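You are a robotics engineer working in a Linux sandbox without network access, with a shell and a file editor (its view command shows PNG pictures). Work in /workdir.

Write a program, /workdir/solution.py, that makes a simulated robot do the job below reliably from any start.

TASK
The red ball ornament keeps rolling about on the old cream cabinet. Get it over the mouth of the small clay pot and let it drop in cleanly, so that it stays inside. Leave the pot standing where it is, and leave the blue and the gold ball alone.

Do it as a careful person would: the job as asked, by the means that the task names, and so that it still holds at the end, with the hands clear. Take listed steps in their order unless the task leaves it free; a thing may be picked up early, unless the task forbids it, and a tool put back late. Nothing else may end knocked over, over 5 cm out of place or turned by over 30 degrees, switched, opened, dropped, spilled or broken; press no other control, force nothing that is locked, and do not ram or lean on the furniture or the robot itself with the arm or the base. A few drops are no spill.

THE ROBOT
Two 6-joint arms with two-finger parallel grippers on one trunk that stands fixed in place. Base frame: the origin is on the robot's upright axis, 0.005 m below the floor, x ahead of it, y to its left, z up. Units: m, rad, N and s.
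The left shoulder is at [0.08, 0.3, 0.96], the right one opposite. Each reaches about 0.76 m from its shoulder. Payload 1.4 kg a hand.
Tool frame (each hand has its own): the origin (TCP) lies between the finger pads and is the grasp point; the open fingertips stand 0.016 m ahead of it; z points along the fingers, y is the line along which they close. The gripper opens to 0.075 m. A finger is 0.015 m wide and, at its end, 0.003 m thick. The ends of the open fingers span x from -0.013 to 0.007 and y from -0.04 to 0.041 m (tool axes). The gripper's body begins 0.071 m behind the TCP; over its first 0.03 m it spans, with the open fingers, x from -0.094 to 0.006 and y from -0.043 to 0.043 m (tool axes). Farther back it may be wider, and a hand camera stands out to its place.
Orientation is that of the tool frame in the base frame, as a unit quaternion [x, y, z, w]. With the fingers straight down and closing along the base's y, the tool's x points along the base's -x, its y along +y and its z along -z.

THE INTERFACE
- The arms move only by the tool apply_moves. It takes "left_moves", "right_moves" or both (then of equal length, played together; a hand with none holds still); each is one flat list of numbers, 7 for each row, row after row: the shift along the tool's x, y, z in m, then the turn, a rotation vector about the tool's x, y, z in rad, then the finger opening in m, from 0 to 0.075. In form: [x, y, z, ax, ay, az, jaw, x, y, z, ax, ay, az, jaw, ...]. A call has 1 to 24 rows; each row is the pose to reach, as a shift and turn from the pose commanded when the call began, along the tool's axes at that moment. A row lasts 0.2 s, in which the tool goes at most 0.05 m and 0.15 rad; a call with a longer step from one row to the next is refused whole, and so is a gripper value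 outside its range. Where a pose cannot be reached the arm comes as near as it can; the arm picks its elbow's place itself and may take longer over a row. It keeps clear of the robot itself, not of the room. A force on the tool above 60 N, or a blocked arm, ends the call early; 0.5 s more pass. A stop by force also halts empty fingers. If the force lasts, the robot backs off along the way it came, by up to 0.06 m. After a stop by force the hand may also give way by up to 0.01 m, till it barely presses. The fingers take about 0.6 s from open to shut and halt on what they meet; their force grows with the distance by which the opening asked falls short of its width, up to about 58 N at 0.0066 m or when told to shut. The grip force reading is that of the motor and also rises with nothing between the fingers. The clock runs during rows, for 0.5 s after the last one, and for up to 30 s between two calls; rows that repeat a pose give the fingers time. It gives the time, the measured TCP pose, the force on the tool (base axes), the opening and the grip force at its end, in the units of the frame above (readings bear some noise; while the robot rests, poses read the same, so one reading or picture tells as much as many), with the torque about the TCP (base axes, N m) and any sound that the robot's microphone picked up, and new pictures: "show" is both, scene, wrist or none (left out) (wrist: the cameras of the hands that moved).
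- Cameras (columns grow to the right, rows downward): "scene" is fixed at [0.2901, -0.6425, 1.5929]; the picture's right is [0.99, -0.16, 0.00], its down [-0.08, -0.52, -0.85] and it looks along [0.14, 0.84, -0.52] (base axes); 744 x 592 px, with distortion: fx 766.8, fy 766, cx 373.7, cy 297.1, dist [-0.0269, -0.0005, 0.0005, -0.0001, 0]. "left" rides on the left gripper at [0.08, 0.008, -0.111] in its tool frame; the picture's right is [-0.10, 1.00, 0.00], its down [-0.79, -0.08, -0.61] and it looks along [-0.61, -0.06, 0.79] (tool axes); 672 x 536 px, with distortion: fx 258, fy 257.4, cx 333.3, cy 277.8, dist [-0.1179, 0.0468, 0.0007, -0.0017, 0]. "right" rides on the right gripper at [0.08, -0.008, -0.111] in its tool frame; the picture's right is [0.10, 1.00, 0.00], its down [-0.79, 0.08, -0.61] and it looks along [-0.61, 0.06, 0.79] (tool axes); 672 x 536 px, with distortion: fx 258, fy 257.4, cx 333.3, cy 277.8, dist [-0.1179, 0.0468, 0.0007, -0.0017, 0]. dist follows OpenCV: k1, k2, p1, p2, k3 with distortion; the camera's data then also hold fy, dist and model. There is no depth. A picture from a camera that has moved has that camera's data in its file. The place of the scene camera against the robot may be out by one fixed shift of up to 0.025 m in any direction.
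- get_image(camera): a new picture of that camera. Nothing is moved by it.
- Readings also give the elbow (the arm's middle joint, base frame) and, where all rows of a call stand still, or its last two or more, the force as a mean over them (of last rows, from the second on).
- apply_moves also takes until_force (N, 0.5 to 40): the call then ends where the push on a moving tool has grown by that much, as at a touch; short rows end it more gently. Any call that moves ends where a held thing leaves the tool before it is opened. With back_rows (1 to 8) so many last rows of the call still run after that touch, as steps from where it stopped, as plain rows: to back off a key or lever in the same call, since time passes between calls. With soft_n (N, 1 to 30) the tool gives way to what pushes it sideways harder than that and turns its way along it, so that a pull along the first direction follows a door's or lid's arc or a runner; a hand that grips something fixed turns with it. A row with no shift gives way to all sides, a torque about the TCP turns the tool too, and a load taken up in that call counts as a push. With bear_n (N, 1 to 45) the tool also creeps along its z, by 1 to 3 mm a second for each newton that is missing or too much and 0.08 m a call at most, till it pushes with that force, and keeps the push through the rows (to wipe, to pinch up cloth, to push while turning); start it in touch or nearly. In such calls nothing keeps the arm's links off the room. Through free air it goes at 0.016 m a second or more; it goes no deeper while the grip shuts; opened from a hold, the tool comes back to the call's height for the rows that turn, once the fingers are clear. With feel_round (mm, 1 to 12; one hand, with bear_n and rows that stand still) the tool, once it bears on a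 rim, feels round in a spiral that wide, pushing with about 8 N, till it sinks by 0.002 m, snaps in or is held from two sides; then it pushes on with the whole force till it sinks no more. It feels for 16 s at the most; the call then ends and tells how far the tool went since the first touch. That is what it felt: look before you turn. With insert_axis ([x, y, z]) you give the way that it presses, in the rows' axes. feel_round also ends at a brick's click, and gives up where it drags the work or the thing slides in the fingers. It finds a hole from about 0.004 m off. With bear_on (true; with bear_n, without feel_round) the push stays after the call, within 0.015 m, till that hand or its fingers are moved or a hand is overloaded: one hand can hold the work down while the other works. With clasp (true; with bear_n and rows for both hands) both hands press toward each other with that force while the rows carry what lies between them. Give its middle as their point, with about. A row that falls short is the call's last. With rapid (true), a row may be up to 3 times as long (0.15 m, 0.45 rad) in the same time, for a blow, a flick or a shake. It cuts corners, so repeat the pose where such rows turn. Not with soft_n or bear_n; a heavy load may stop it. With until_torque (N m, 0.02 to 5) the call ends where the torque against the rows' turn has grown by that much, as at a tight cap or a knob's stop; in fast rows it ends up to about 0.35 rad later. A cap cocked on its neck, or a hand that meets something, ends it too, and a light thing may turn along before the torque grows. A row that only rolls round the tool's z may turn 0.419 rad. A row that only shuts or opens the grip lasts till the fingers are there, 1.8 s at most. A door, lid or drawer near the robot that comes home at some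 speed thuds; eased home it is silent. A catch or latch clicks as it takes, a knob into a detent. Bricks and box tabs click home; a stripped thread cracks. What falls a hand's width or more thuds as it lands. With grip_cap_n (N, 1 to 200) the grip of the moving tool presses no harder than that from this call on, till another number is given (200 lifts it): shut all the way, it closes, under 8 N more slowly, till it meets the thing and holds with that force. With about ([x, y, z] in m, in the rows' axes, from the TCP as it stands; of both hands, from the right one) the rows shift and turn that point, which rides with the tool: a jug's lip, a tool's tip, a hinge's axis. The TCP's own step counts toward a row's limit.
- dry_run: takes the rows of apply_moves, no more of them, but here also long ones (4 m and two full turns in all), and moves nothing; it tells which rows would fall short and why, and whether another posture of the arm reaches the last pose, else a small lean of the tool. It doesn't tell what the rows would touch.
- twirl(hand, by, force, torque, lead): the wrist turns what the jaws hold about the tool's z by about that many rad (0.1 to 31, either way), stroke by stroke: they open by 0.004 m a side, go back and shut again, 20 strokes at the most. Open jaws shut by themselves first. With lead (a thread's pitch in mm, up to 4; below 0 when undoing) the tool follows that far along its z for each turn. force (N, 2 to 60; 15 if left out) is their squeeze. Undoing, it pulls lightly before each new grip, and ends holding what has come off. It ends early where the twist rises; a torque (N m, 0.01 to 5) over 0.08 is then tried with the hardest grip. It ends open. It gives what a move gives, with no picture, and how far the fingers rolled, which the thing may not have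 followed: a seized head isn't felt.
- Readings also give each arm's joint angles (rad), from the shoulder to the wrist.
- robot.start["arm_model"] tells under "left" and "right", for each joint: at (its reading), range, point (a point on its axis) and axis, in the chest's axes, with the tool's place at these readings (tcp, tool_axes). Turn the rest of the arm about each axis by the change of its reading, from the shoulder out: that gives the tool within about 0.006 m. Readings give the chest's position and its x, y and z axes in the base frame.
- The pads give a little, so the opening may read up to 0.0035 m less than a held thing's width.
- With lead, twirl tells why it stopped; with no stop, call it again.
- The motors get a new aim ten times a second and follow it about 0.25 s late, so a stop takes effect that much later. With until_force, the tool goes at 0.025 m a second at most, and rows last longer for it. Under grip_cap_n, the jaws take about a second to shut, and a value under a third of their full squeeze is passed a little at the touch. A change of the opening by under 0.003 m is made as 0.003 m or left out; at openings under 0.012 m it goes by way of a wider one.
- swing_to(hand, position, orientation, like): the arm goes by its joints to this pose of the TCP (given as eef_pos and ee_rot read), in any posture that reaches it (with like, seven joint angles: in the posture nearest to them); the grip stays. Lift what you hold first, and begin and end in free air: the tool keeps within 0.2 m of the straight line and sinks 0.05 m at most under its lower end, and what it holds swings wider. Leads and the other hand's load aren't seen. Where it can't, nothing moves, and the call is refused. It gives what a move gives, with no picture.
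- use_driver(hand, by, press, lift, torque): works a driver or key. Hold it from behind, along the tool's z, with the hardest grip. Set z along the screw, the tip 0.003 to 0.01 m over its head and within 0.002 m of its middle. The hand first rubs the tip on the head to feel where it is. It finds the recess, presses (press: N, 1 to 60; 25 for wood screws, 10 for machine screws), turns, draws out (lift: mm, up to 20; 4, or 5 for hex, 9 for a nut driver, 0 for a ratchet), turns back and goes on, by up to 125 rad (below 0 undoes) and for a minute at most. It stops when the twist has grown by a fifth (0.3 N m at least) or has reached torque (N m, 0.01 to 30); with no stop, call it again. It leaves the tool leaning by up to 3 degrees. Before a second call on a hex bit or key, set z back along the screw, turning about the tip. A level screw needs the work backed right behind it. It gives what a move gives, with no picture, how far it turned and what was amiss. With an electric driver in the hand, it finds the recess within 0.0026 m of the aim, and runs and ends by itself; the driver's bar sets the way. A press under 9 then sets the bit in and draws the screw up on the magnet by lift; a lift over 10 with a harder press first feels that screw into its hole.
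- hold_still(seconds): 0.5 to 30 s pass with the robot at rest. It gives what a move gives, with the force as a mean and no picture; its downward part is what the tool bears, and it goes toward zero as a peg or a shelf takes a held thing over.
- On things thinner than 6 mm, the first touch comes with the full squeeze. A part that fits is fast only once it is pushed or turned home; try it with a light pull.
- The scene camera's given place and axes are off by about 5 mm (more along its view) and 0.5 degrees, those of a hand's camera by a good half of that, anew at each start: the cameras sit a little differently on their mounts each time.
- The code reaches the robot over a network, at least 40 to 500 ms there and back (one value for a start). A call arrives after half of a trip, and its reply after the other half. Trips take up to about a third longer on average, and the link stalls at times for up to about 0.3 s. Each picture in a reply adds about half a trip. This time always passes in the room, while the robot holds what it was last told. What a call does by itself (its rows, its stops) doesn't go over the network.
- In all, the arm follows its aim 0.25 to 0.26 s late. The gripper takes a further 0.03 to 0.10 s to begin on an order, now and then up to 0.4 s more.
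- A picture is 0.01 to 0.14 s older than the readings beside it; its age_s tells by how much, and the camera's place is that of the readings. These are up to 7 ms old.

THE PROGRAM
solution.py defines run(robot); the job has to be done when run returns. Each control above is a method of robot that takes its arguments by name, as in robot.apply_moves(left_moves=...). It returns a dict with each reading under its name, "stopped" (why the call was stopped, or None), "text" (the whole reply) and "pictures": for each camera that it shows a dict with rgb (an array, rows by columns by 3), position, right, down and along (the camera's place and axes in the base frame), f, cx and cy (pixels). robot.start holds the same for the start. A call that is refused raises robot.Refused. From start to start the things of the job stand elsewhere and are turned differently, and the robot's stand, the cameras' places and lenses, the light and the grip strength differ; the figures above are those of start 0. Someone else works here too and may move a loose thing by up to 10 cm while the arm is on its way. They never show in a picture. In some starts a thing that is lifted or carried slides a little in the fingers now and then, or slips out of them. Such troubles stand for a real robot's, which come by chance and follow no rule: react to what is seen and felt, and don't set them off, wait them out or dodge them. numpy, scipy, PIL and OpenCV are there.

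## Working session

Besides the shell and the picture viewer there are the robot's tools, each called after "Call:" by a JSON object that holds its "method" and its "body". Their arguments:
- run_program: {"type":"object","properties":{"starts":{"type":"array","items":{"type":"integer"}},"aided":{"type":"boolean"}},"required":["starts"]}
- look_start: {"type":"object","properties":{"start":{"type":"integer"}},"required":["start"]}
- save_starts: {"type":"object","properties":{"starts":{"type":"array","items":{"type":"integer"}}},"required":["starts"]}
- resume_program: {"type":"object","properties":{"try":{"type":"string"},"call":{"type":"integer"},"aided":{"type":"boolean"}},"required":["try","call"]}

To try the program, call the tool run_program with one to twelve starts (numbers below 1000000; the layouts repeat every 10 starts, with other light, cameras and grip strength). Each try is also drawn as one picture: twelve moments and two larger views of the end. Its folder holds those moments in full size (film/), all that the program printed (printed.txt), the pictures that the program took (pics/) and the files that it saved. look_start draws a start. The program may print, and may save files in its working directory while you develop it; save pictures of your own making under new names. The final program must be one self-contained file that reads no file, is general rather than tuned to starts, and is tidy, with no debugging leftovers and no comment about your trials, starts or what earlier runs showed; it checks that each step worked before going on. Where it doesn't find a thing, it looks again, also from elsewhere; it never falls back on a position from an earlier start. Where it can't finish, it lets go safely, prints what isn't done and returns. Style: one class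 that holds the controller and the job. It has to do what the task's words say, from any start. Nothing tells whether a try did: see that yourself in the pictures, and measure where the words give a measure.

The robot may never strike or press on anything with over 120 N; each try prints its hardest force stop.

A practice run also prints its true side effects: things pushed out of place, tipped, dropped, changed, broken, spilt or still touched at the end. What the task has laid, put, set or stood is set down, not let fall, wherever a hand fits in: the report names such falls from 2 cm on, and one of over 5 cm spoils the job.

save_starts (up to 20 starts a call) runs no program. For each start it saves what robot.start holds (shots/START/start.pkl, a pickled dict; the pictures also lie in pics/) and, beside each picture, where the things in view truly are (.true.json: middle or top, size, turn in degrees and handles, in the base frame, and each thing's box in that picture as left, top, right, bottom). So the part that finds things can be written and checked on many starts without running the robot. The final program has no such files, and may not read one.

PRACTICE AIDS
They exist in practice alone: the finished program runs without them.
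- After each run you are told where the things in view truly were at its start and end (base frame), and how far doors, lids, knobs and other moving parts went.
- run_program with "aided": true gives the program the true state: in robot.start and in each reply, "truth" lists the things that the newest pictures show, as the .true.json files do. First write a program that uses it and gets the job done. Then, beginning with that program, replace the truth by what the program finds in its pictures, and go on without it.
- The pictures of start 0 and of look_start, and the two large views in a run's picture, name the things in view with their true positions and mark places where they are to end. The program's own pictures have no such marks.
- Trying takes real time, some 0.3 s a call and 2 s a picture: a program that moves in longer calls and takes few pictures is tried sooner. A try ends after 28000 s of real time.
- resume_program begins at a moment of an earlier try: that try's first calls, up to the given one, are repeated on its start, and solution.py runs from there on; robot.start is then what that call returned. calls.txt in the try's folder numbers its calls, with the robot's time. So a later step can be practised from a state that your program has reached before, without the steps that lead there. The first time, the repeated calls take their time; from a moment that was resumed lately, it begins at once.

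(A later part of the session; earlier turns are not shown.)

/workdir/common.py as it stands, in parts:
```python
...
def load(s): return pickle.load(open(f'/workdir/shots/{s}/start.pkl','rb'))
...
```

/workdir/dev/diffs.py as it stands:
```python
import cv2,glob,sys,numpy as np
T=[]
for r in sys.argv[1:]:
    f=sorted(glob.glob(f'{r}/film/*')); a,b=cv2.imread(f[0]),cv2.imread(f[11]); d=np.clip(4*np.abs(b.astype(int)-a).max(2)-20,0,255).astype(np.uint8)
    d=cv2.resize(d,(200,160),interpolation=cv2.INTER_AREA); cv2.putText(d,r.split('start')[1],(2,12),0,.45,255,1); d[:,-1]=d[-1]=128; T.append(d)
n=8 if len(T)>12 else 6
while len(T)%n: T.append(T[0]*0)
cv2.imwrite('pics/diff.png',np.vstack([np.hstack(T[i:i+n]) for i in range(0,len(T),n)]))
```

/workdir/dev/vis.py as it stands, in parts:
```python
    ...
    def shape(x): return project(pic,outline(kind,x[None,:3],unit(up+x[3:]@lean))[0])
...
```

View /workdir/pics/a2006.png

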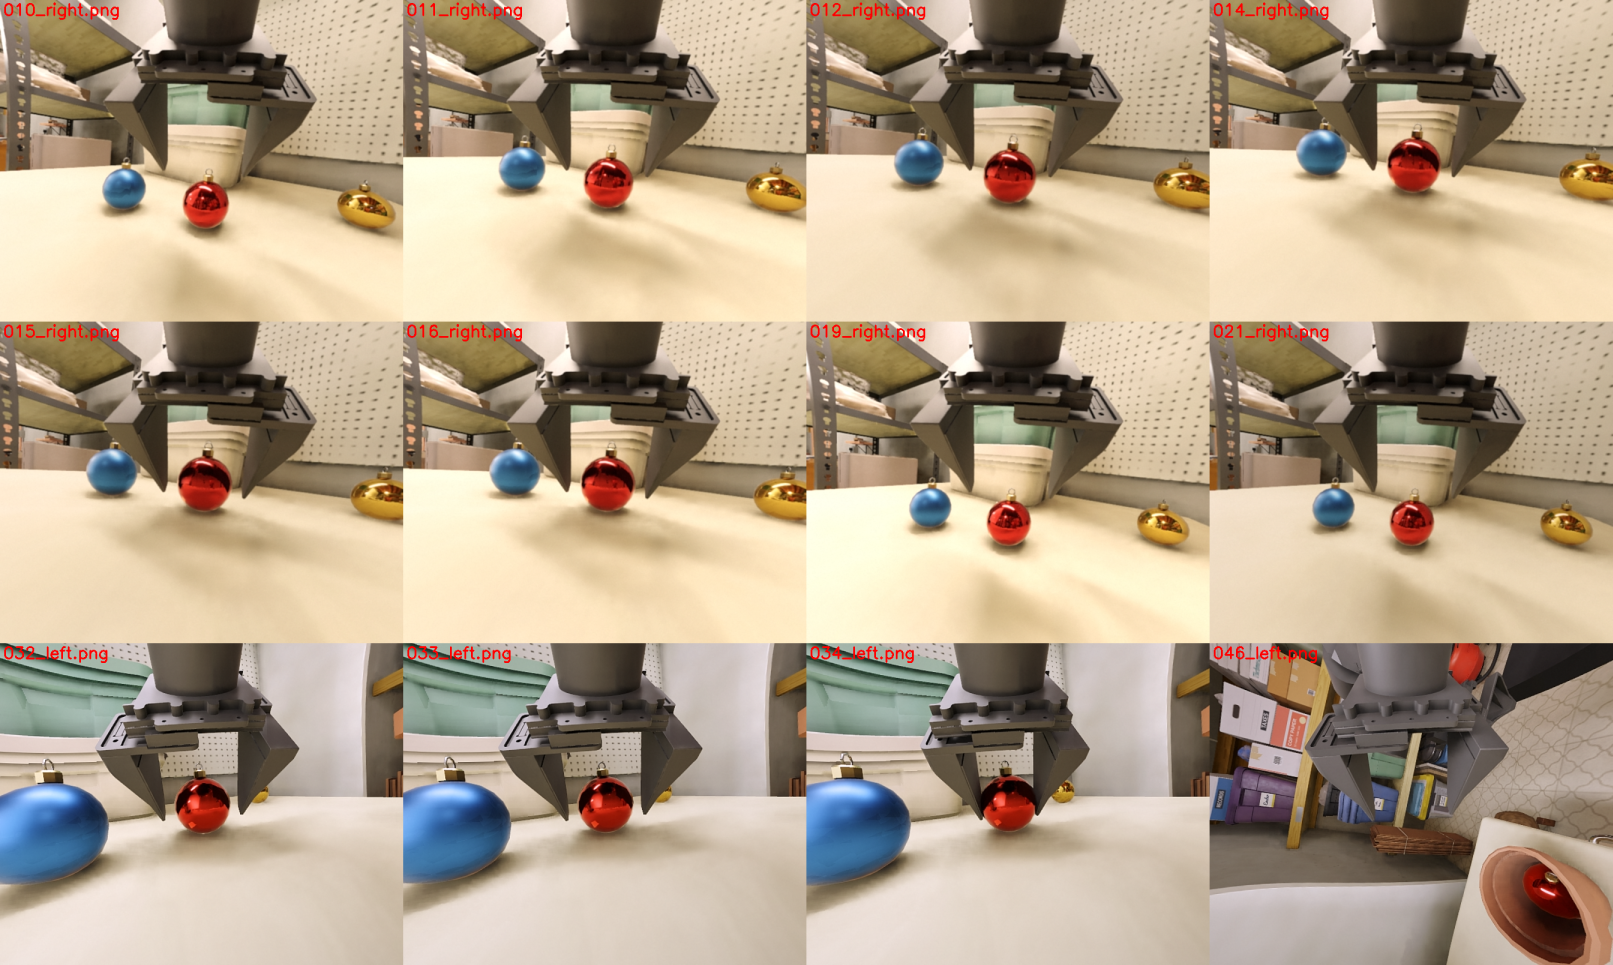

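View /workdir/pics/last022.png

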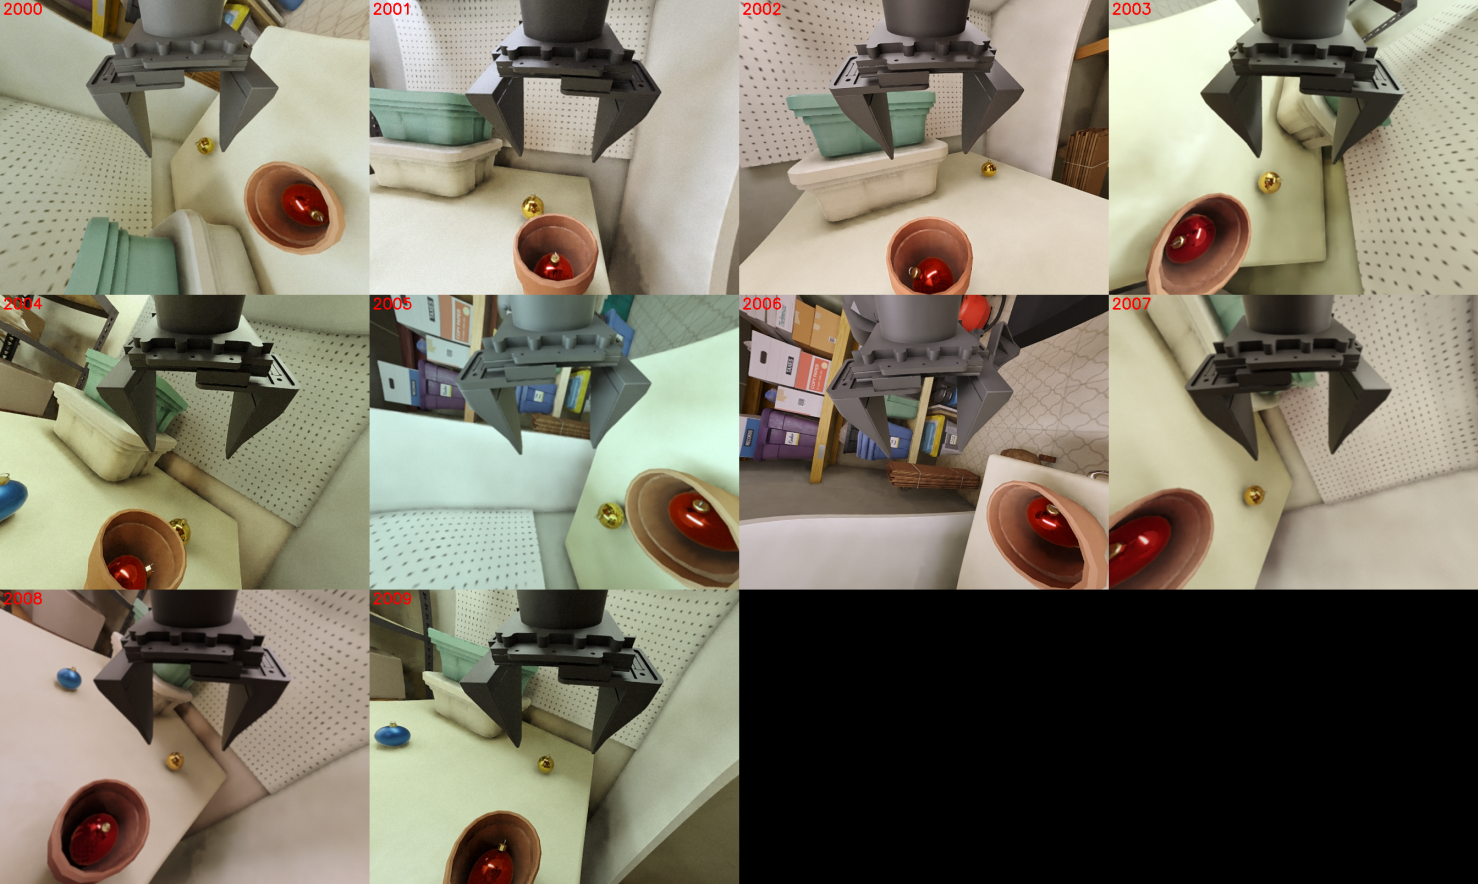

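View /workdir/pics/diff.png

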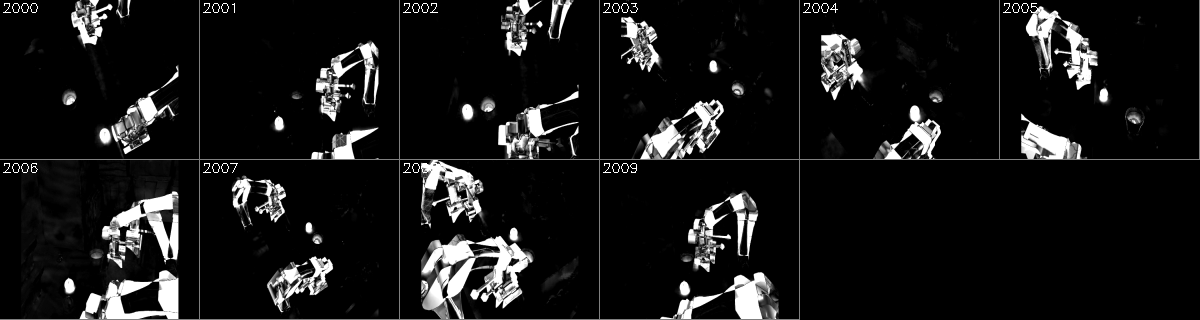

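Call:
{"method": "run_program", "body": {"starts": [31410,52731,8462,77123,19054,64385,40926,93217,27548,85679,12342,70916]}}

```text
start 31410: the program ran to its end; ended at 56 s after 22 calls; force stops 0; side effects: none; picture: runs/023_start31410/film.png
truly, at the start (base frame, m): ball ornament middle [0.455, 0.252, 0.935], turned 93.0 degrees; clay pot middle [0.577, 0.04, 0.952], turned -117.0 degrees; ball ornament middle [0.549, 0.376, 0.935], turned 179.0 degrees; old cabinet left drawer middle [0.567, 0.232, 0.761], slid to 0.0 (shut 0.0, open 0.38); old cabinet right drawer middle [0.56, -0.147, 0.761], slid to 0.0 (shut 0.0, open 0.38); ball ornament middle [0.718, -0.195, 0.935], turned 179.0 degrees
truly, at the end (base frame, m): ball ornament middle [0.58, 0.041, 0.939], turned 24.0 degrees; clay pot middle [0.577, 0.04, 0.952], turned -117.0 degrees; ball ornament middle [0.549, 0.376, 0.935], turned 179.0 degrees; old cabinet left drawer middle [0.567, 0.232, 0.761], slid to 0.0 (shut 0.0, open 0.38); old cabinet right drawer middle [0.56, -0.147, 0.761], slid to 0.0 (shut 0.0, open 0.38)
truly, parts that move: old cabinet left drawer slides from 0 (shut) to 380 (open) mm: 0 at the start, 0 to 0 on the way, 0 at the end; old cabinet right drawer slides from 0 (shut) to 380 (open) mm: 0 at the start, 0 to 0 on the way, 0 at the end
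Done: the red ball lies in the clay pot.

start 52731: the program ran to its end; ended at 51 s after 26 calls; force stops 0; side effects: none; picture: runs/023_start52731/film.png
truly, at the start (base frame, m): ball ornament middle [0.653, -0.117, 0.931], turned 30.0 degrees; clay pot middle [0.568, -0.289, 0.947], turned 134.0 degrees; old cabinet right drawer middle [0.561, -0.171, 0.756], slid to 0.0 (shut 0.0, open 0.38); old cabinet left drawer middle [0.578, 0.208, 0.756], slid to 0.0 (shut 0.0, open 0.38); ball ornament middle [0.549, 0.007, 0.931], turned 177.0 degrees; ball ornament middle [0.719, -0.224, 0.931], turned 177.0 degrees
truly, at the end (base frame, m): ball ornament middle [0.569, -0.289, 0.934], turned 29.0 degrees; clay pot middle [0.568, -0.289, 0.947], turned 134.0 degrees; old cabinet right drawer middle [0.561, -0.171, 0.756], slid to 0.0 (shut 0.0, open 0.38); old cabinet left drawer middle [0.578, 0.208, 0.756], slid to 0.0 (shut 0.0, open 0.38); ball ornament middle [0.549, 0.007, 0.931], turned 177.0 degrees
truly, parts that move: old cabinet right drawer slides from 0 (shut) to 380 (open) mm: 0 at the start, 0 to 0 on the way, 0 at the end; old cabinet left drawer slides from 0 (shut) to 380 (open) mm: 0 at the start, 0 to 0 on the way, 0 at the end
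Done: the red ball lies in the clay pot.

start 8462: the program ran to its end; ended at 50 s after 22 calls; force stops 0; side effects: none; picture: runs/023_start8462/film.png
truly, at the start (base frame, m): ball ornament middle [0.611, 0.13, 0.926], turned -45.0 degrees; clay pot middle [0.495, 0.127, 0.943], turned 10.0 degrees; ball ornament middle [0.535, 0.378, 0.926], turned 179.0 degrees; old cabinet left drawer middle [0.553, 0.21, 0.752], slid to 0.0 (shut 0.0, open 0.38); old cabinet right drawer middle [0.546, -0.169, 0.752], slid to 0.0 (shut 0.0, open 0.38); ball ornament middle [0.705, -0.217, 0.926], turned 179.0 degrees
truly, at the end (base frame, m): ball ornament middle [0.492, 0.128, 0.93], turned -85.0 degrees; clay pot middle [0.494, 0.128, 0.943], turned 10.0 degrees; ball ornament middle [0.535, 0.378, 0.926], turned 179.0 degrees; old cabinet left drawer middle [0.553, 0.21, 0.752], slid to 0.0 (shut 0.0, open 0.38); old cabinet right drawer middle [0.546, -0.169, 0.752], slid to 0.0 (shut 0.0, open 0.38); ball ornament middle [0.705, -0.217, 0.926], turned 179.0 degrees
truly, parts that move: old cabinet left drawer slides from 0 (shut) to 380 (open) mm: 0 at the start, 0 to 0 on the way, 0 at the end; old cabinet right drawer slides from 0 (shut) to 380 (open) mm: 0 at the start, 0 to 0 on the way, 0 at the end
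Done: the red ball lies in the clay pot.

start 77123: the program ran to its end; ended at 61 s after 27 calls; force stops 0; side effects: none; picture: runs/023_start77123/film.png
truly, at the start (base frame, m): ball ornament middle [0.649, -0.072, 0.936], turned 34.0 degrees; clay pot middle [0.623, -0.303, 0.951], turned -91.0 degrees; old cabinet left drawer middle [0.552, 0.234, 0.763], slid to 0.0 (shut 0.0, open 0.38); old cabinet right drawer middle [0.572, -0.145, 0.763], slid to 0.0 (shut 0.0, open 0.38); ball ornament middle [0.543, 0.027, 0.936], turned -177.0 degrees; ball ornament middle [0.734, -0.182, 0.936], turned -177.0 degrees
truly, at the end (base frame, m): ball ornament middle [0.626, -0.299, 0.939], turned 76.0 degrees; clay pot middle [0.623, -0.303, 0.951], turned -91.0 degrees; old cabinet left drawer middle [0.552, 0.234, 0.763], slid to 0.0 (shut 0.0, open 0.38); ball ornament middle [0.543, 0.027, 0.936], turned -177.0 degrees; old cabinet right drawer middle [0.572, -0.145, 0.763], slid to 0.0 (shut 0.0, open 0.38)
truly, parts that move: old cabinet left drawer slides from 0 (shut) to 380 (open) mm: 0 at the start, 0 to 0 on the way, 0 at the end; old cabinet right drawer slides from 0 (shut) to 380 (open) mm: 0 at the start, 0 to 0 on the way, 0 at the end
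Done: the red ball lies in the clay pot.

start 19054: the program ran to its end; ended at 55 s after 22 calls; force stops 0; side effects: none; picture: runs/023_start19054/film.png
truly, at the start (base frame, m): ball ornament middle [0.521, -0.157, 0.923], turned -24.0 degrees; clay pot middle [0.632, -0.221, 0.939], turned -80.0 degrees; old cabinet left drawer middle [0.627, 0.187, 0.749], slid to 0.0 (shut 0.0, open 0.38); old cabinet right drawer middle [0.608, -0.192, 0.749], slid to 0.0 (shut 0.0, open 0.38); ball ornament middle [0.596, -0.033, 0.923], turned 177.0 degrees
truly, at the end (base frame, m): ball ornament middle [0.632, -0.222, 0.926], turned -43.0 degrees; clay pot middle [0.632, -0.222, 0.939], turned -80.0 degrees; old cabinet left drawer middle [0.627, 0.187, 0.749], slid to 0.0 (shut 0.0, open 0.38); old cabinet right drawer middle [0.608, -0.192, 0.749], slid to 0.0 (shut 0.0, open 0.38); ball ornament middle [0.596, -0.033, 0.923], turned 177.0 degrees
truly, parts that move: old cabinet left drawer slides from 0 (shut) to 380 (open) mm: 0 at the start, 0 to 0 on the way, 0 at the end; old cabinet right drawer slides from 0 (shut) to 380 (open) mm: 0 at the start, 0 to 0 on the way, 0 at the end
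Done: the red ball lies in the clay pot.

start 64385: the program ran to its end; ended at 50 s after 21 calls; force stops 0; side effects: none; picture: runs/023_start64385/film.png
truly, at the start (base frame, m): ball ornament middle [0.503, 0.183, 0.932], turned -175.0 degrees; clay pot middle [0.684, -0.004, 0.948], turned 138.0 degrees; ball ornament middle [0.517, 0.272, 0.932], turned -173.0 degrees; old cabinet left drawer middle [0.601, 0.307, 0.759], slid to 0.0 (shut 0.0, open 0.38); old cabinet right drawer middle [0.644, -0.07, 0.759], slid to 0.0 (shut 0.0, open 0.38)
truly, at the end (base frame, m): ball ornament middle [0.682, -0.005, 0.936], turned -141.0 degrees; clay pot middle [0.683, -0.003, 0.948], turned 138.0 degrees; ball ornament middle [0.517, 0.272, 0.932], turned -173.0 degrees; old cabinet left drawer middle [0.601, 0.307, 0.759], slid to 0.0 (shut 0.0, open 0.38)
truly, parts that move: old cabinet left drawer slides from 0 (shut) to 380 (open) mm: 0 at the start, 0 to 0 on the way, 0 at the end; old cabinet right drawer slides from 0 (shut) to 380 (open) mm: 0 at the start, 0 to 0 on the way, 0 at the end
Done: the red ball lies in the clay pot.

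start 40926: the program ran to its end; ended at 57 s after 24 calls; force stops 0; side effects: none; picture: runs/023_start40926/film.png
truly, at the start (base frame, m): ball ornament middle [0.643, 0.045, 0.94], turned -69.0 degrees; clay pot middle [0.543, -0.152, 0.957], turned -58.0 degrees; old cabinet left drawer middle [0.6, 0.279, 0.766], slid to 0.0 (shut 0.0, open 0.38); ball ornament middle [0.596, 0.145, 0.94], turned -173.0 degrees; old cabinet right drawer middle [0.646, -0.098, 0.766], slid to 0.0 (shut 0.0, open 0.38); ball ornament middle [0.809, -0.123, 0.94], turned -173.0 degrees
truly, at the end (base frame, m): ball ornament middle [0.545, -0.152, 0.944], turned -127.0 degrees; clay pot middle [0.543, -0.152, 0.957], turned -58.0 degrees; ball ornament middle [0.596, 0.145, 0.94], turned -173.0 degrees; old cabinet left drawer middle [0.6, 0.279, 0.766], slid to 0.0 (shut 0.0, open 0.38)
truly, parts that move: old cabinet left drawer slides from 0 (shut) to 380 (open) mm: 0 at the start, 0 to 0 on the way, 0 at the end; old cabinet right drawer slides from 0 (shut) to 380 (open) mm: 0 at the start, 0 to 0 on the way, 0 at the end
Done: the red ball lies in the clay pot.

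start 93217: the program ran to its end; ended at 57 s after 27 calls; force stops 0; side effects: none; picture: runs/023_start93217/film.png
truly, at the start (base frame, m): ball ornament middle [0.516, 0.046, 0.921], turned 136.0 degrees; clay pot middle [0.498, -0.096, 0.936], turned -26.0 degrees; old cabinet right drawer middle [0.538, -0.149, 0.747], slid to 0.0 (shut 0.0, open 0.38); old cabinet left drawer middle [0.58, 0.228, 0.747], slid to 0.0 (shut 0.0, open 0.38); ball ornament middle [0.618, 0.199, 0.921], turned 174.0 degrees; ball ornament middle [0.691, -0.212, 0.921], turned 174.0 degrees
truly, at the end (base frame, m): ball ornament middle [0.501, -0.095, 0.925], turned 97.0 degrees; clay pot middle [0.498, -0.096, 0.936], turned -26.0 degrees; old cabinet right drawer middle [0.538, -0.149, 0.747], slid to 0.0 (shut 0.0, open 0.38); ball ornament middle [0.618, 0.199, 0.921], turned 174.0 degrees; old cabinet left drawer middle [0.58, 0.228, 0.747], slid to 0.0 (shut 0.0, open 0.38); ball ornament middle [0.691, -0.212, 0.921], turned 174.0 degrees
truly, parts that move: old cabinet right drawer slides from 0 (shut) to 380 (open) mm: 0 at the start, 0 to 0 on the way, 0 at the end; old cabinet left drawer slides from 0 (shut) to 380 (open) mm: 0 at the start, 0 to 0 on the way, 0 at the end
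Done: the red ball lies in the clay pot.

start 27548: the program ran to its end; ended at 45 s after 22 calls; force stops 0; side effects: none; picture: runs/023_start27548/film.png
truly, at the start (base frame, m): ball ornament middle [0.585, -0.051, 0.927], turned -60.0 degrees; clay pot middle [0.512, -0.257, 0.943], turned -130.0 degrees; old cabinet left drawer middle [0.65, 0.21, 0.753], slid to 0.0 (shut 0.0, open 0.38); ball ornament middle [0.62, 0.099, 0.927], turned 175.0 degrees; old cabinet right drawer middle [0.617, -0.168, 0.753], slid to 0.0 (shut 0.0, open 0.38)
truly, at the end (base frame, m): ball ornament middle [0.511, -0.256, 0.929], turned -99.0 degrees; clay pot middle [0.512, -0.257, 0.943], turned -130.0 degrees; ball ornament middle [0.62, 0.099, 0.927], turned 175.0 degrees; old cabinet right drawer middle [0.617, -0.168, 0.753], slid to 0.0 (shut 0.0, open 0.38); old cabinet left drawer middle [0.65, 0.21, 0.753], slid to 0.0 (shut 0.0, open 0.38)
truly, parts that move: old cabinet left drawer slides from 0 (shut) to 380 (open) mm: 0 at the start, 0 to 0 on the way, 0 at the end; old cabinet right drawer slides from 0 (shut) to 380 (open) mm: 0 at the start, 0 to 0 on the way, 0 at the end
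Done: the red ball lies in the clay pot.

start 85679: the program ran to its end; ended at 47 s after 22 calls; force stops 0; side effects: none; picture: runs/023_start85679/film.png
truly, at the start (base frame, m): ball ornament middle [0.423, -0.06, 0.932], turned 73.0 degrees; clay pot middle [0.437, -0.207, 0.947], turned -90.0 degrees; ball ornament middle [0.552, 0.158, 0.932], turned 177.0 degrees; old cabinet left drawer middle [0.578, 0.242, 0.759], slid to 0.0 (shut 0.0, open 0.38); old cabinet right drawer middle [0.555, -0.137, 0.759], slid to 0.0 (shut 0.0, open 0.38); ball ornament middle [0.712, -0.192, 0.932], turned 177.0 degrees
truly, at the end (base frame, m): ball ornament middle [0.441, -0.205, 0.934], turned 41.0 degrees; clay pot middle [0.437, -0.206, 0.947], turned -90.0 degrees; ball ornament middle [0.552, 0.158, 0.932], turned 177.0 degrees; old cabinet left drawer middle [0.578, 0.242, 0.759], slid to 0.0 (shut 0.0, open 0.38); old cabinet right drawer middle [0.555, -0.137, 0.759], slid to 0.0 (shut 0.0, open 0.38)
truly, parts that move: old cabinet left drawer slides from 0 (shut) to 380 (open) mm: 0 at the start, 0 to 0 on the way, 0 at the end; old cabinet right drawer slides from 0 (shut) to 380 (open) mm: 0 at the start, 0 to 0 on the way, 0 at the end
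Done: the red ball lies in the clay pot.

start 12342: the program ran to its end; ended at 56 s after 27 calls; force stops 0; side effects: none; picture: runs/023_start12342/film.png
truly, at the start (base frame, m): ball ornament middle [0.611, 0.13, 0.926], turned -45.0 degrees; clay pot middle [0.495, 0.127, 0.943], turned 10.0 degrees; ball ornament middle [0.535, 0.378, 0.926], turned 179.0 degrees; old cabinet left drawer middle [0.553, 0.21, 0.752], slid to 0.0 (shut 0.0, open 0.38); old cabinet right drawer middle [0.546, -0.169, 0.752], slid to 0.0 (shut 0.0, open 0.38); ball ornament middle [0.705, -0.217, 0.926], turned 179.0 degrees
truly, at the end (base frame, m): ball ornament middle [0.496, 0.133, 0.93], turned -26.0 degrees; clay pot middle [0.495, 0.127, 0.943], turned 10.0 degrees; ball ornament middle [0.535, 0.378, 0.926], turned 179.0 degrees; old cabinet left drawer middle [0.553, 0.21, 0.752], slid to 0.0 (shut 0.0, open 0.38); old cabinet right drawer middle [0.546, -0.169, 0.752], slid to 0.0 (shut 0.0, open 0.38); ball ornament middle [0.705, -0.217, 0.926], turned 179.0 degrees
truly, parts that move: old cabinet left drawer slides from 0 (shut) to 380 (open) mm: 0 at the start, 0 to 0 on the way, 0 at the end; old cabinet right drawer slides from 0 (shut) to 380 (open) mm: 0 at the start, 0 to 0 on the way, 0 at the end
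Done: the red ball lies in the clay pot.

start 70916: the program ran to its end; ended at 56 s after 24 calls; force stops 0; side effects: none; picture: runs/023_start70916/film.png
truly, at the start (base frame, m): ball ornament middle [0.643, 0.045, 0.94], turned -69.0 degrees; clay pot middle [0.543, -0.152, 0.957], turned -58.0 degrees; old cabinet left drawer middle [0.6, 0.279, 0.766], slid to 0.0 (shut 0.0, open 0.38); ball ornament middle [0.596, 0.145, 0.94], turned -173.0 degrees; old cabinet right drawer middle [0.646, -0.098, 0.766], slid to 0.0 (shut 0.0, open 0.38)
truly, at the end (base frame, m): ball ornament middle [0.542, -0.149, 0.943], turned -121.0 degrees; clay pot middle [0.542, -0.152, 0.957], turned -58.0 degrees; ball ornament middle [0.596, 0.145, 0.94], turned -173.0 degrees; old cabinet left drawer middle [0.6, 0.279, 0.766], slid to 0.0 (shut 0.0, open 0.38)
truly, parts that move: old cabinet left drawer slides from 0 (shut) to 380 (open) mm: 0 at the start, 0 to 0 on the way, 0 at the end; old cabinet right drawer slides from 0 (shut) to 380 (open) mm: 0 at the start, 0 to 0 on the way, 0 at the end
Done: the red ball lies in the clay pot.
```

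```bash
cd /workdir && python dev/diffs.py runs/023_* ; python - <<'E'
import cv2,glob,numpy as np
ims=[]
for d in sorted(glob.glob('runs/023_*')):
    f=sorted(glob.glob(d+'/pics/*.png'))[-1]
    im=cv2.resize(cv2.imread(f),(672,536))[::-1,::-1].copy(); cv2.putText(im,d.split('start')[-1],(5,25),0,.9,(0,0,255),2); ims.append(im)
out=np.vstack([np.hstack(ims[i:i+4]) for i in range(0,len(ims),4)])
cv2.imwrite('pics/last023.png',cv2.resize(out,None,fx=.5,fy=.5,interpolation=cv2.INTER_AREA))
rows=[]
for s in (52731,77123,93217,12342):
    fs=sorted(glob.glob(f'runs/023_start{s}/film/*'))
    fs=[fs[i] for i in np.linspace(0,len(fs)-1,6).round().astype(int)]
    r=[cv2.resize(cv2.imread(f),(300,238)) for f in fs]; cv2.putText(r[0],str(s),(5,22),0,.7,(0,0,255),2)
    rows.append(np.hstack(r))
cv2.imwrite('pics/long023.png',np.vstack(rows))
E
for d in runs/022_* runs/023_*; do echo "$d $(awk '{printf "%s", substr($4,1,1)}' $d/calls.txt)"; done; cmp core.py solution.py && cmp solution.py runs/023_start70916/solution.py && echo same
```

```text
runs/022_start2000 aggaaaaaaaaaaaaaaahaaa
runs/022_start2001 aggaaaaaaaaaaaaaaahaaa
runs/022_start2002 aggaaaaaaaaaaaaaaahaaa
runs/022_start2003 aggaaaaaaaaaaaaaaahaaa
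runs/022_start2004 aggaaaaaaaaaaaaaaahaaa
runs/022_start2005 aggaaaaaaaaaaaaaaahaaaa
runs/022_start2006 aggaaaaaaaaaaaghgaaaaaaaaaaaaaaaahaaaa
runs/022_start2007 aggaaaaaaaaaaaaaahaaa
runs/022_start2008 aggaaghgaaaaaaaaaaaaahaaa
runs/022_start2009 aggaaaaaaaaaaaaaaahaaa
runs/023_start12342 aggaaghgaaaaaaaaaaaaaaahaaa
runs/023_start19054 aggaaaaaaaaaaaaaaahaaa
runs/023_start27548 aggaaaaaaaaaaaaaaahaaa
runs/023_start31410 aggaaaaaaaaaaaaaaahaaa
runs/023_start40926 aggaaaaaaaaaaaaaaaahaaaa
runs/023_start52731 aggaaghgaaaaaaaaaaaaaahaaa
runs/023_start64385 aggaaaaaaaaaaaaahaaaa
runs/023_start70916 aggaaaaaaaaaaaaaaaahaaaa
runs/023_start77123 aggaaghgaaaaaaaaaaaaaaahaaa
runs/023_start8462 aggaaaaaaaaaaaaaaahaaa
runs/023_start85679 aggaaaaaaaaaaaaaaahaaa
runs/023_start93217 aggaaghgaaaaaaaaaaaaaahaaaa
same
```

View /workdir/pics/last023.png

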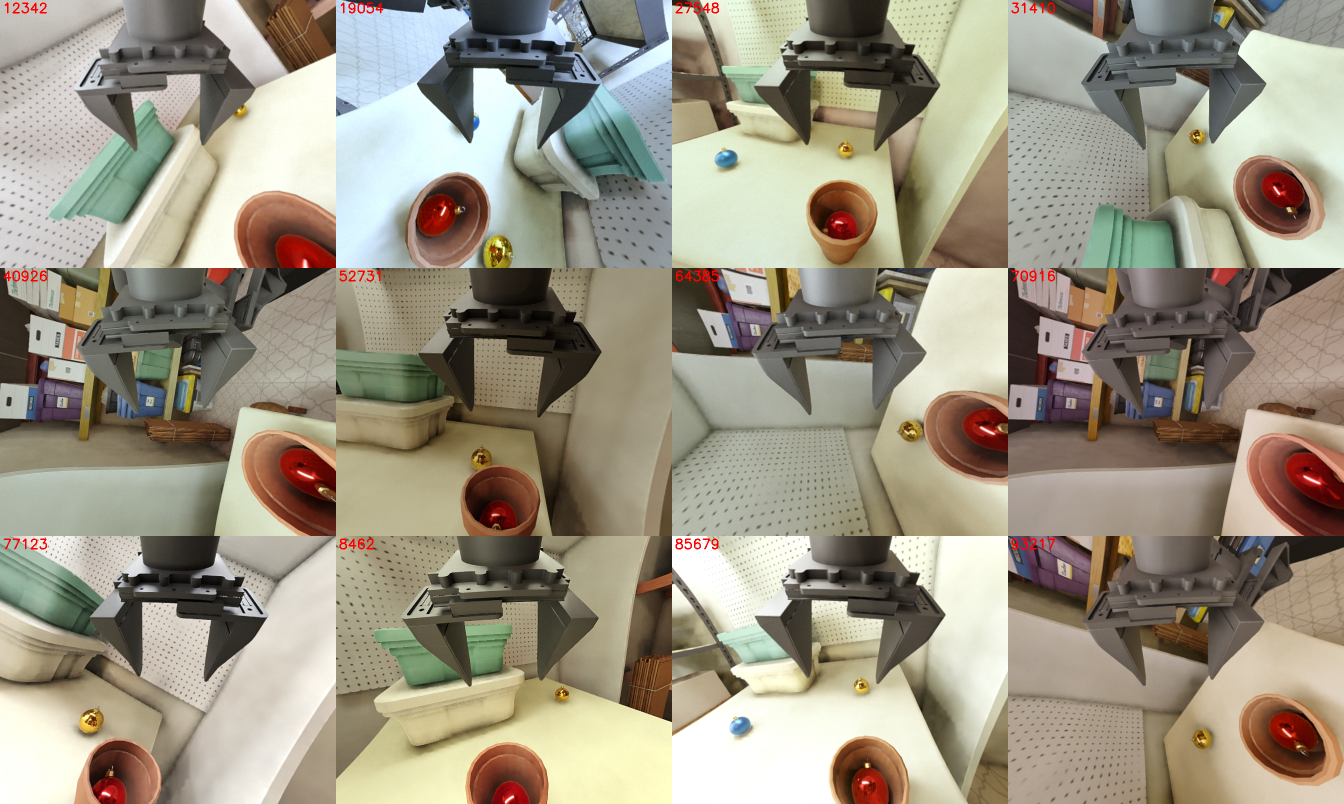

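View /workdir/pics/long023.png

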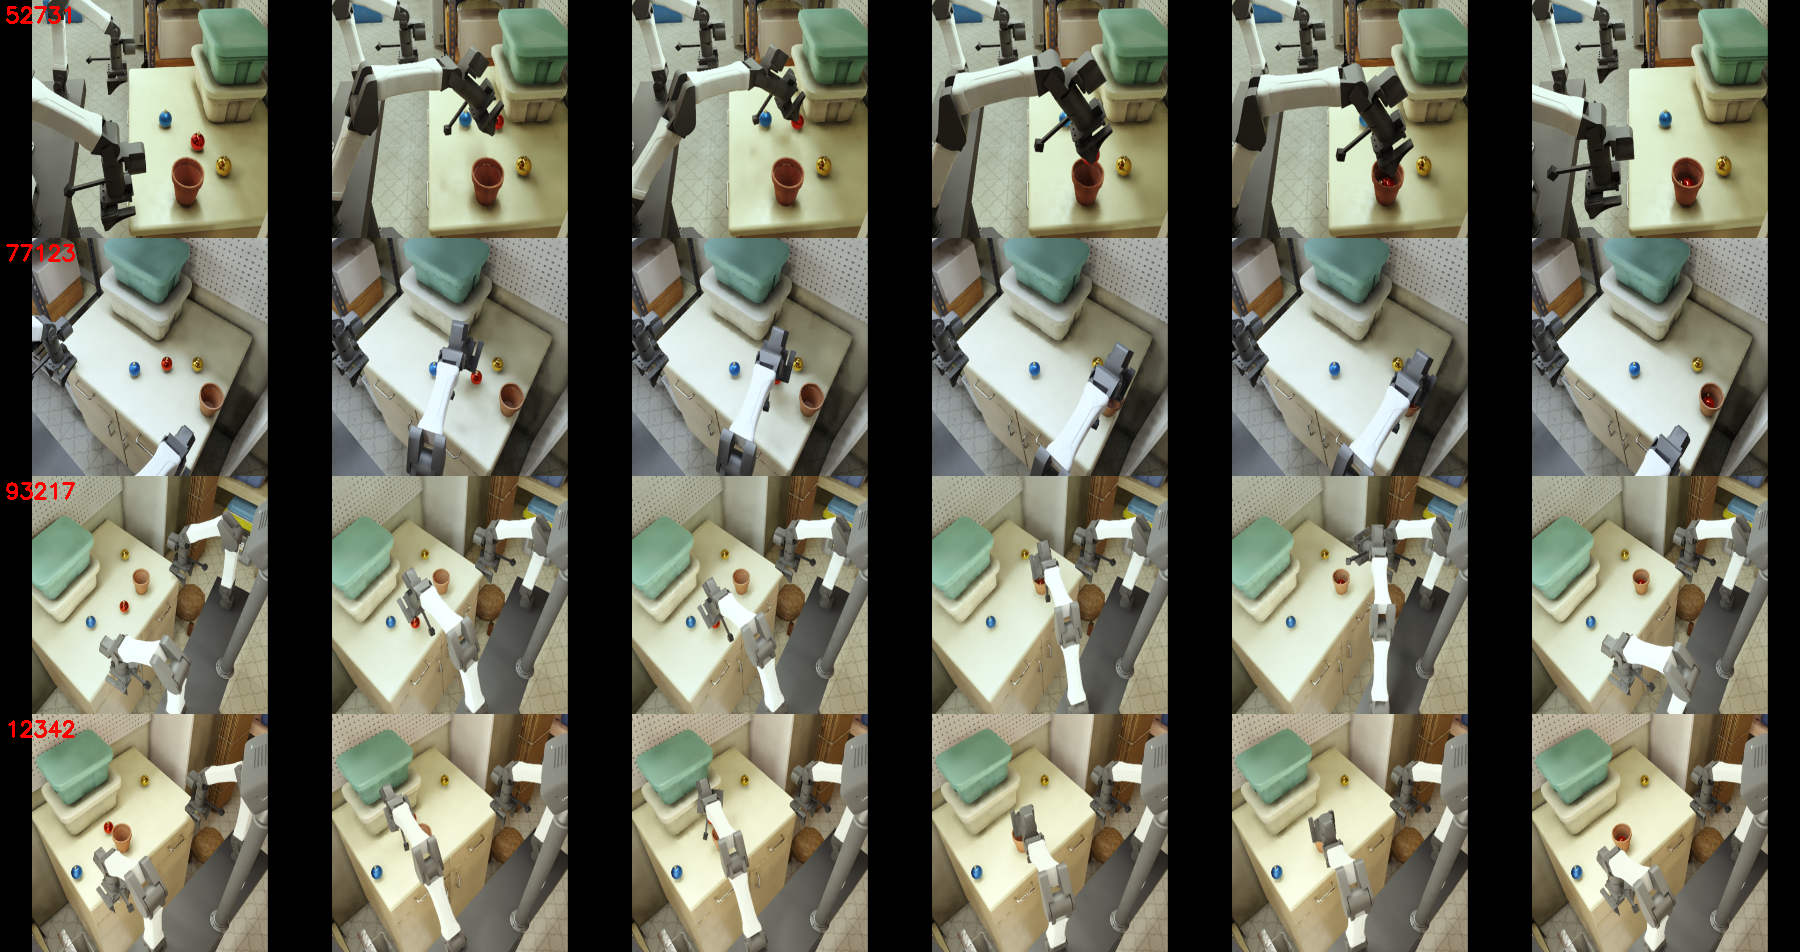

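View /workdir/pics/diff.png

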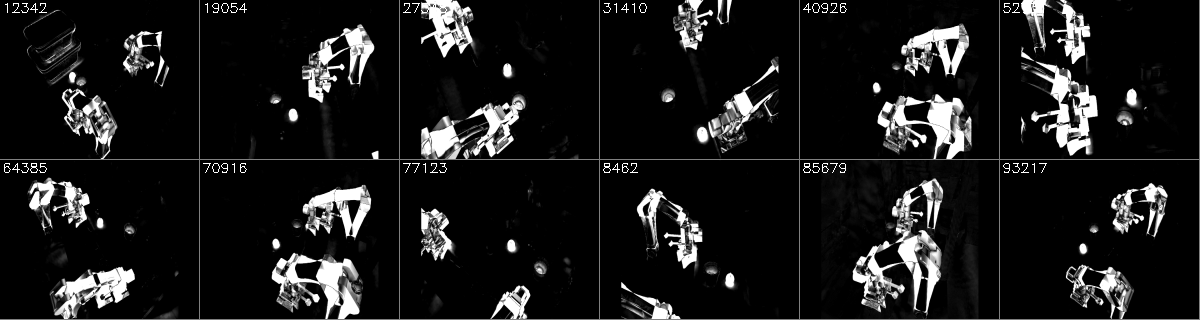

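```bash
cd /workdir && ls runs/023_start12342/film && cat runs/023_start12342/calls.txt | tr '\n' ';' && python - <<'E'
import cv2,glob,json,numpy as np
d='runs/023_start12342'
fs=sorted(glob.glob(d+'/film/*'))
a=cv2.imread(fs[0]); print(a.shape)
j=json.load(open(d+'/pics/000_scene.json')); print({k:j[k] for k in j if k in('position','f','fx','cx','cy')}, cv2.imread(d+'/pics/000_scene.png').shape)
H,W=a.shape[:2]
g0=cv2.cvtColor(a,cv2.COLOR_BGR2GRAY)
mask=np.zeros_like(g0); mask[int(.07*H):int(.47*H),int(.12*W):int(.38*W)]=255
p=cv2.goodFeaturesToTrack(g0,60,.02,5,mask=mask)
for f in fs[1:]:
    g=cv2.cvtColor(cv2.imread(f),cv2.COLOR_BGR2GRAY)
    if g.shape!=g0.shape: continue
    q,st,e=cv2.calcOpticalFlowPyrLK(g0,g,p,None,winSize=(13,13),maxLevel=0)
    ok=(st[:,0]>0)&(e[:,0]<4); n=np.linalg.norm((q-p)[ok,0],axis=1)
    print(f.split('/')[-1],ok.sum(),np.round(np.percentile(n,[50,75,90]),2))
r=[cv2.resize(cv2.imread(f)[:int(.7*H),int(.1*W):int(.6*W)],(400,420)) for f in fs[:8]]
f8=sorted(glob.glob('runs/022_start2008/film/*'))[:4]
r+=[cv2.resize(cv2.imread(f),(400,420)) for f in f8]
cv2.imwrite('pics/t12342.png',np.vstack([np.hstack(r[i:i+4]) for i in (0,4,8)]))
E
```

```text
00_0s.png
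01_10s.png
02_15s.png
03_15s.png
04_21s.png
05_26s.png
06_32s.png
07_39s.png
08_45s.png
09_45s.png
10_51s.png
11_56s.png
1 3.7 s apply_moves;2 3.8 s get_image;3 4.1 s get_image;4 9.5 s apply_moves;5 12.9 s apply_moves;6 13.2 s get_image;7 14.6 s hold_still;8 14.7 s get_image;9 19.1 s apply_moves;10 20.9 s apply_moves;11 22.7 s apply_moves;12 24.4 s apply_moves;13 25.9 s apply_moves;14 27.3 s apply_moves;15 28.4 s apply_moves;16 29.5 s apply_moves;17 32.2 s apply_moves;18 34.2 s apply_moves;19 38.7 s apply_moves;20 40.4 s apply_moves;21 42.0 s apply_moves;22 43.4 s apply_moves;23 44.6 s apply_moves;24 45.7 s hold_still;25 47.3 s apply_moves;26 51.0 s apply_moves;27 55.5 s apply_moves;(400, 640, 3)
{'position': [-0.1711, 0.5627, 1.914], 'f': 766.8, 'cx': 373.7, 'cy': 297.1} (592, 744, 3)
01_10s.png 33 [0.07 0.15 0.27]
02_15s.png 32 [0.08 0.14 0.26]
03_15s.png 32 [0.08 0.14 0.26]
04_21s.png 31 [0.08 0.17 0.28]
05_26s.png 29 [0.07 0.19 0.31]
06_32s.png 34 [0.08 0.22 0.89]
07_39s.png 38 [0.1  0.26 0.72]
08_45s.png 37 [0.1  0.19 0.74]
09_45s.png 37 [0.1  0.19 0.74]
10_51s.png 33 [0.07 0.21 0.73]
11_56s.png 39 [0.11 0.34 1.18]
```

View /workdir/pics/t12342.png

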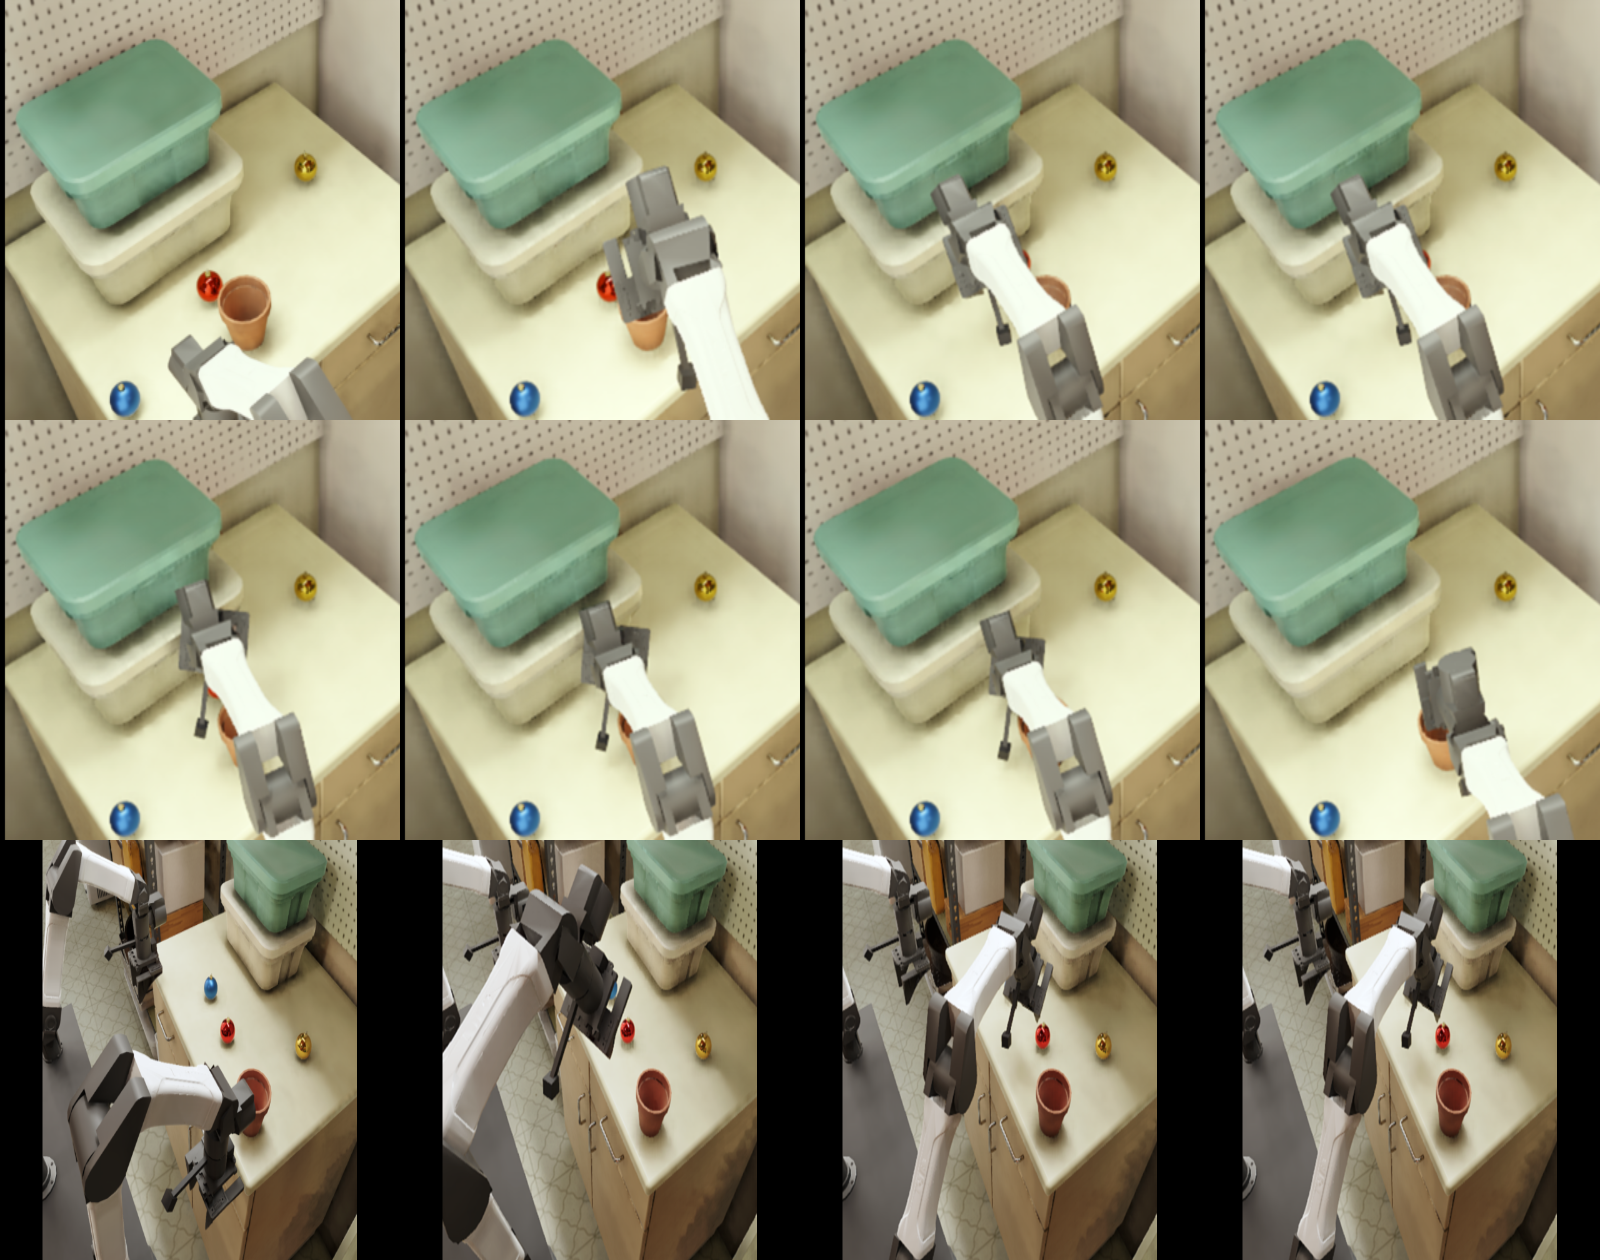

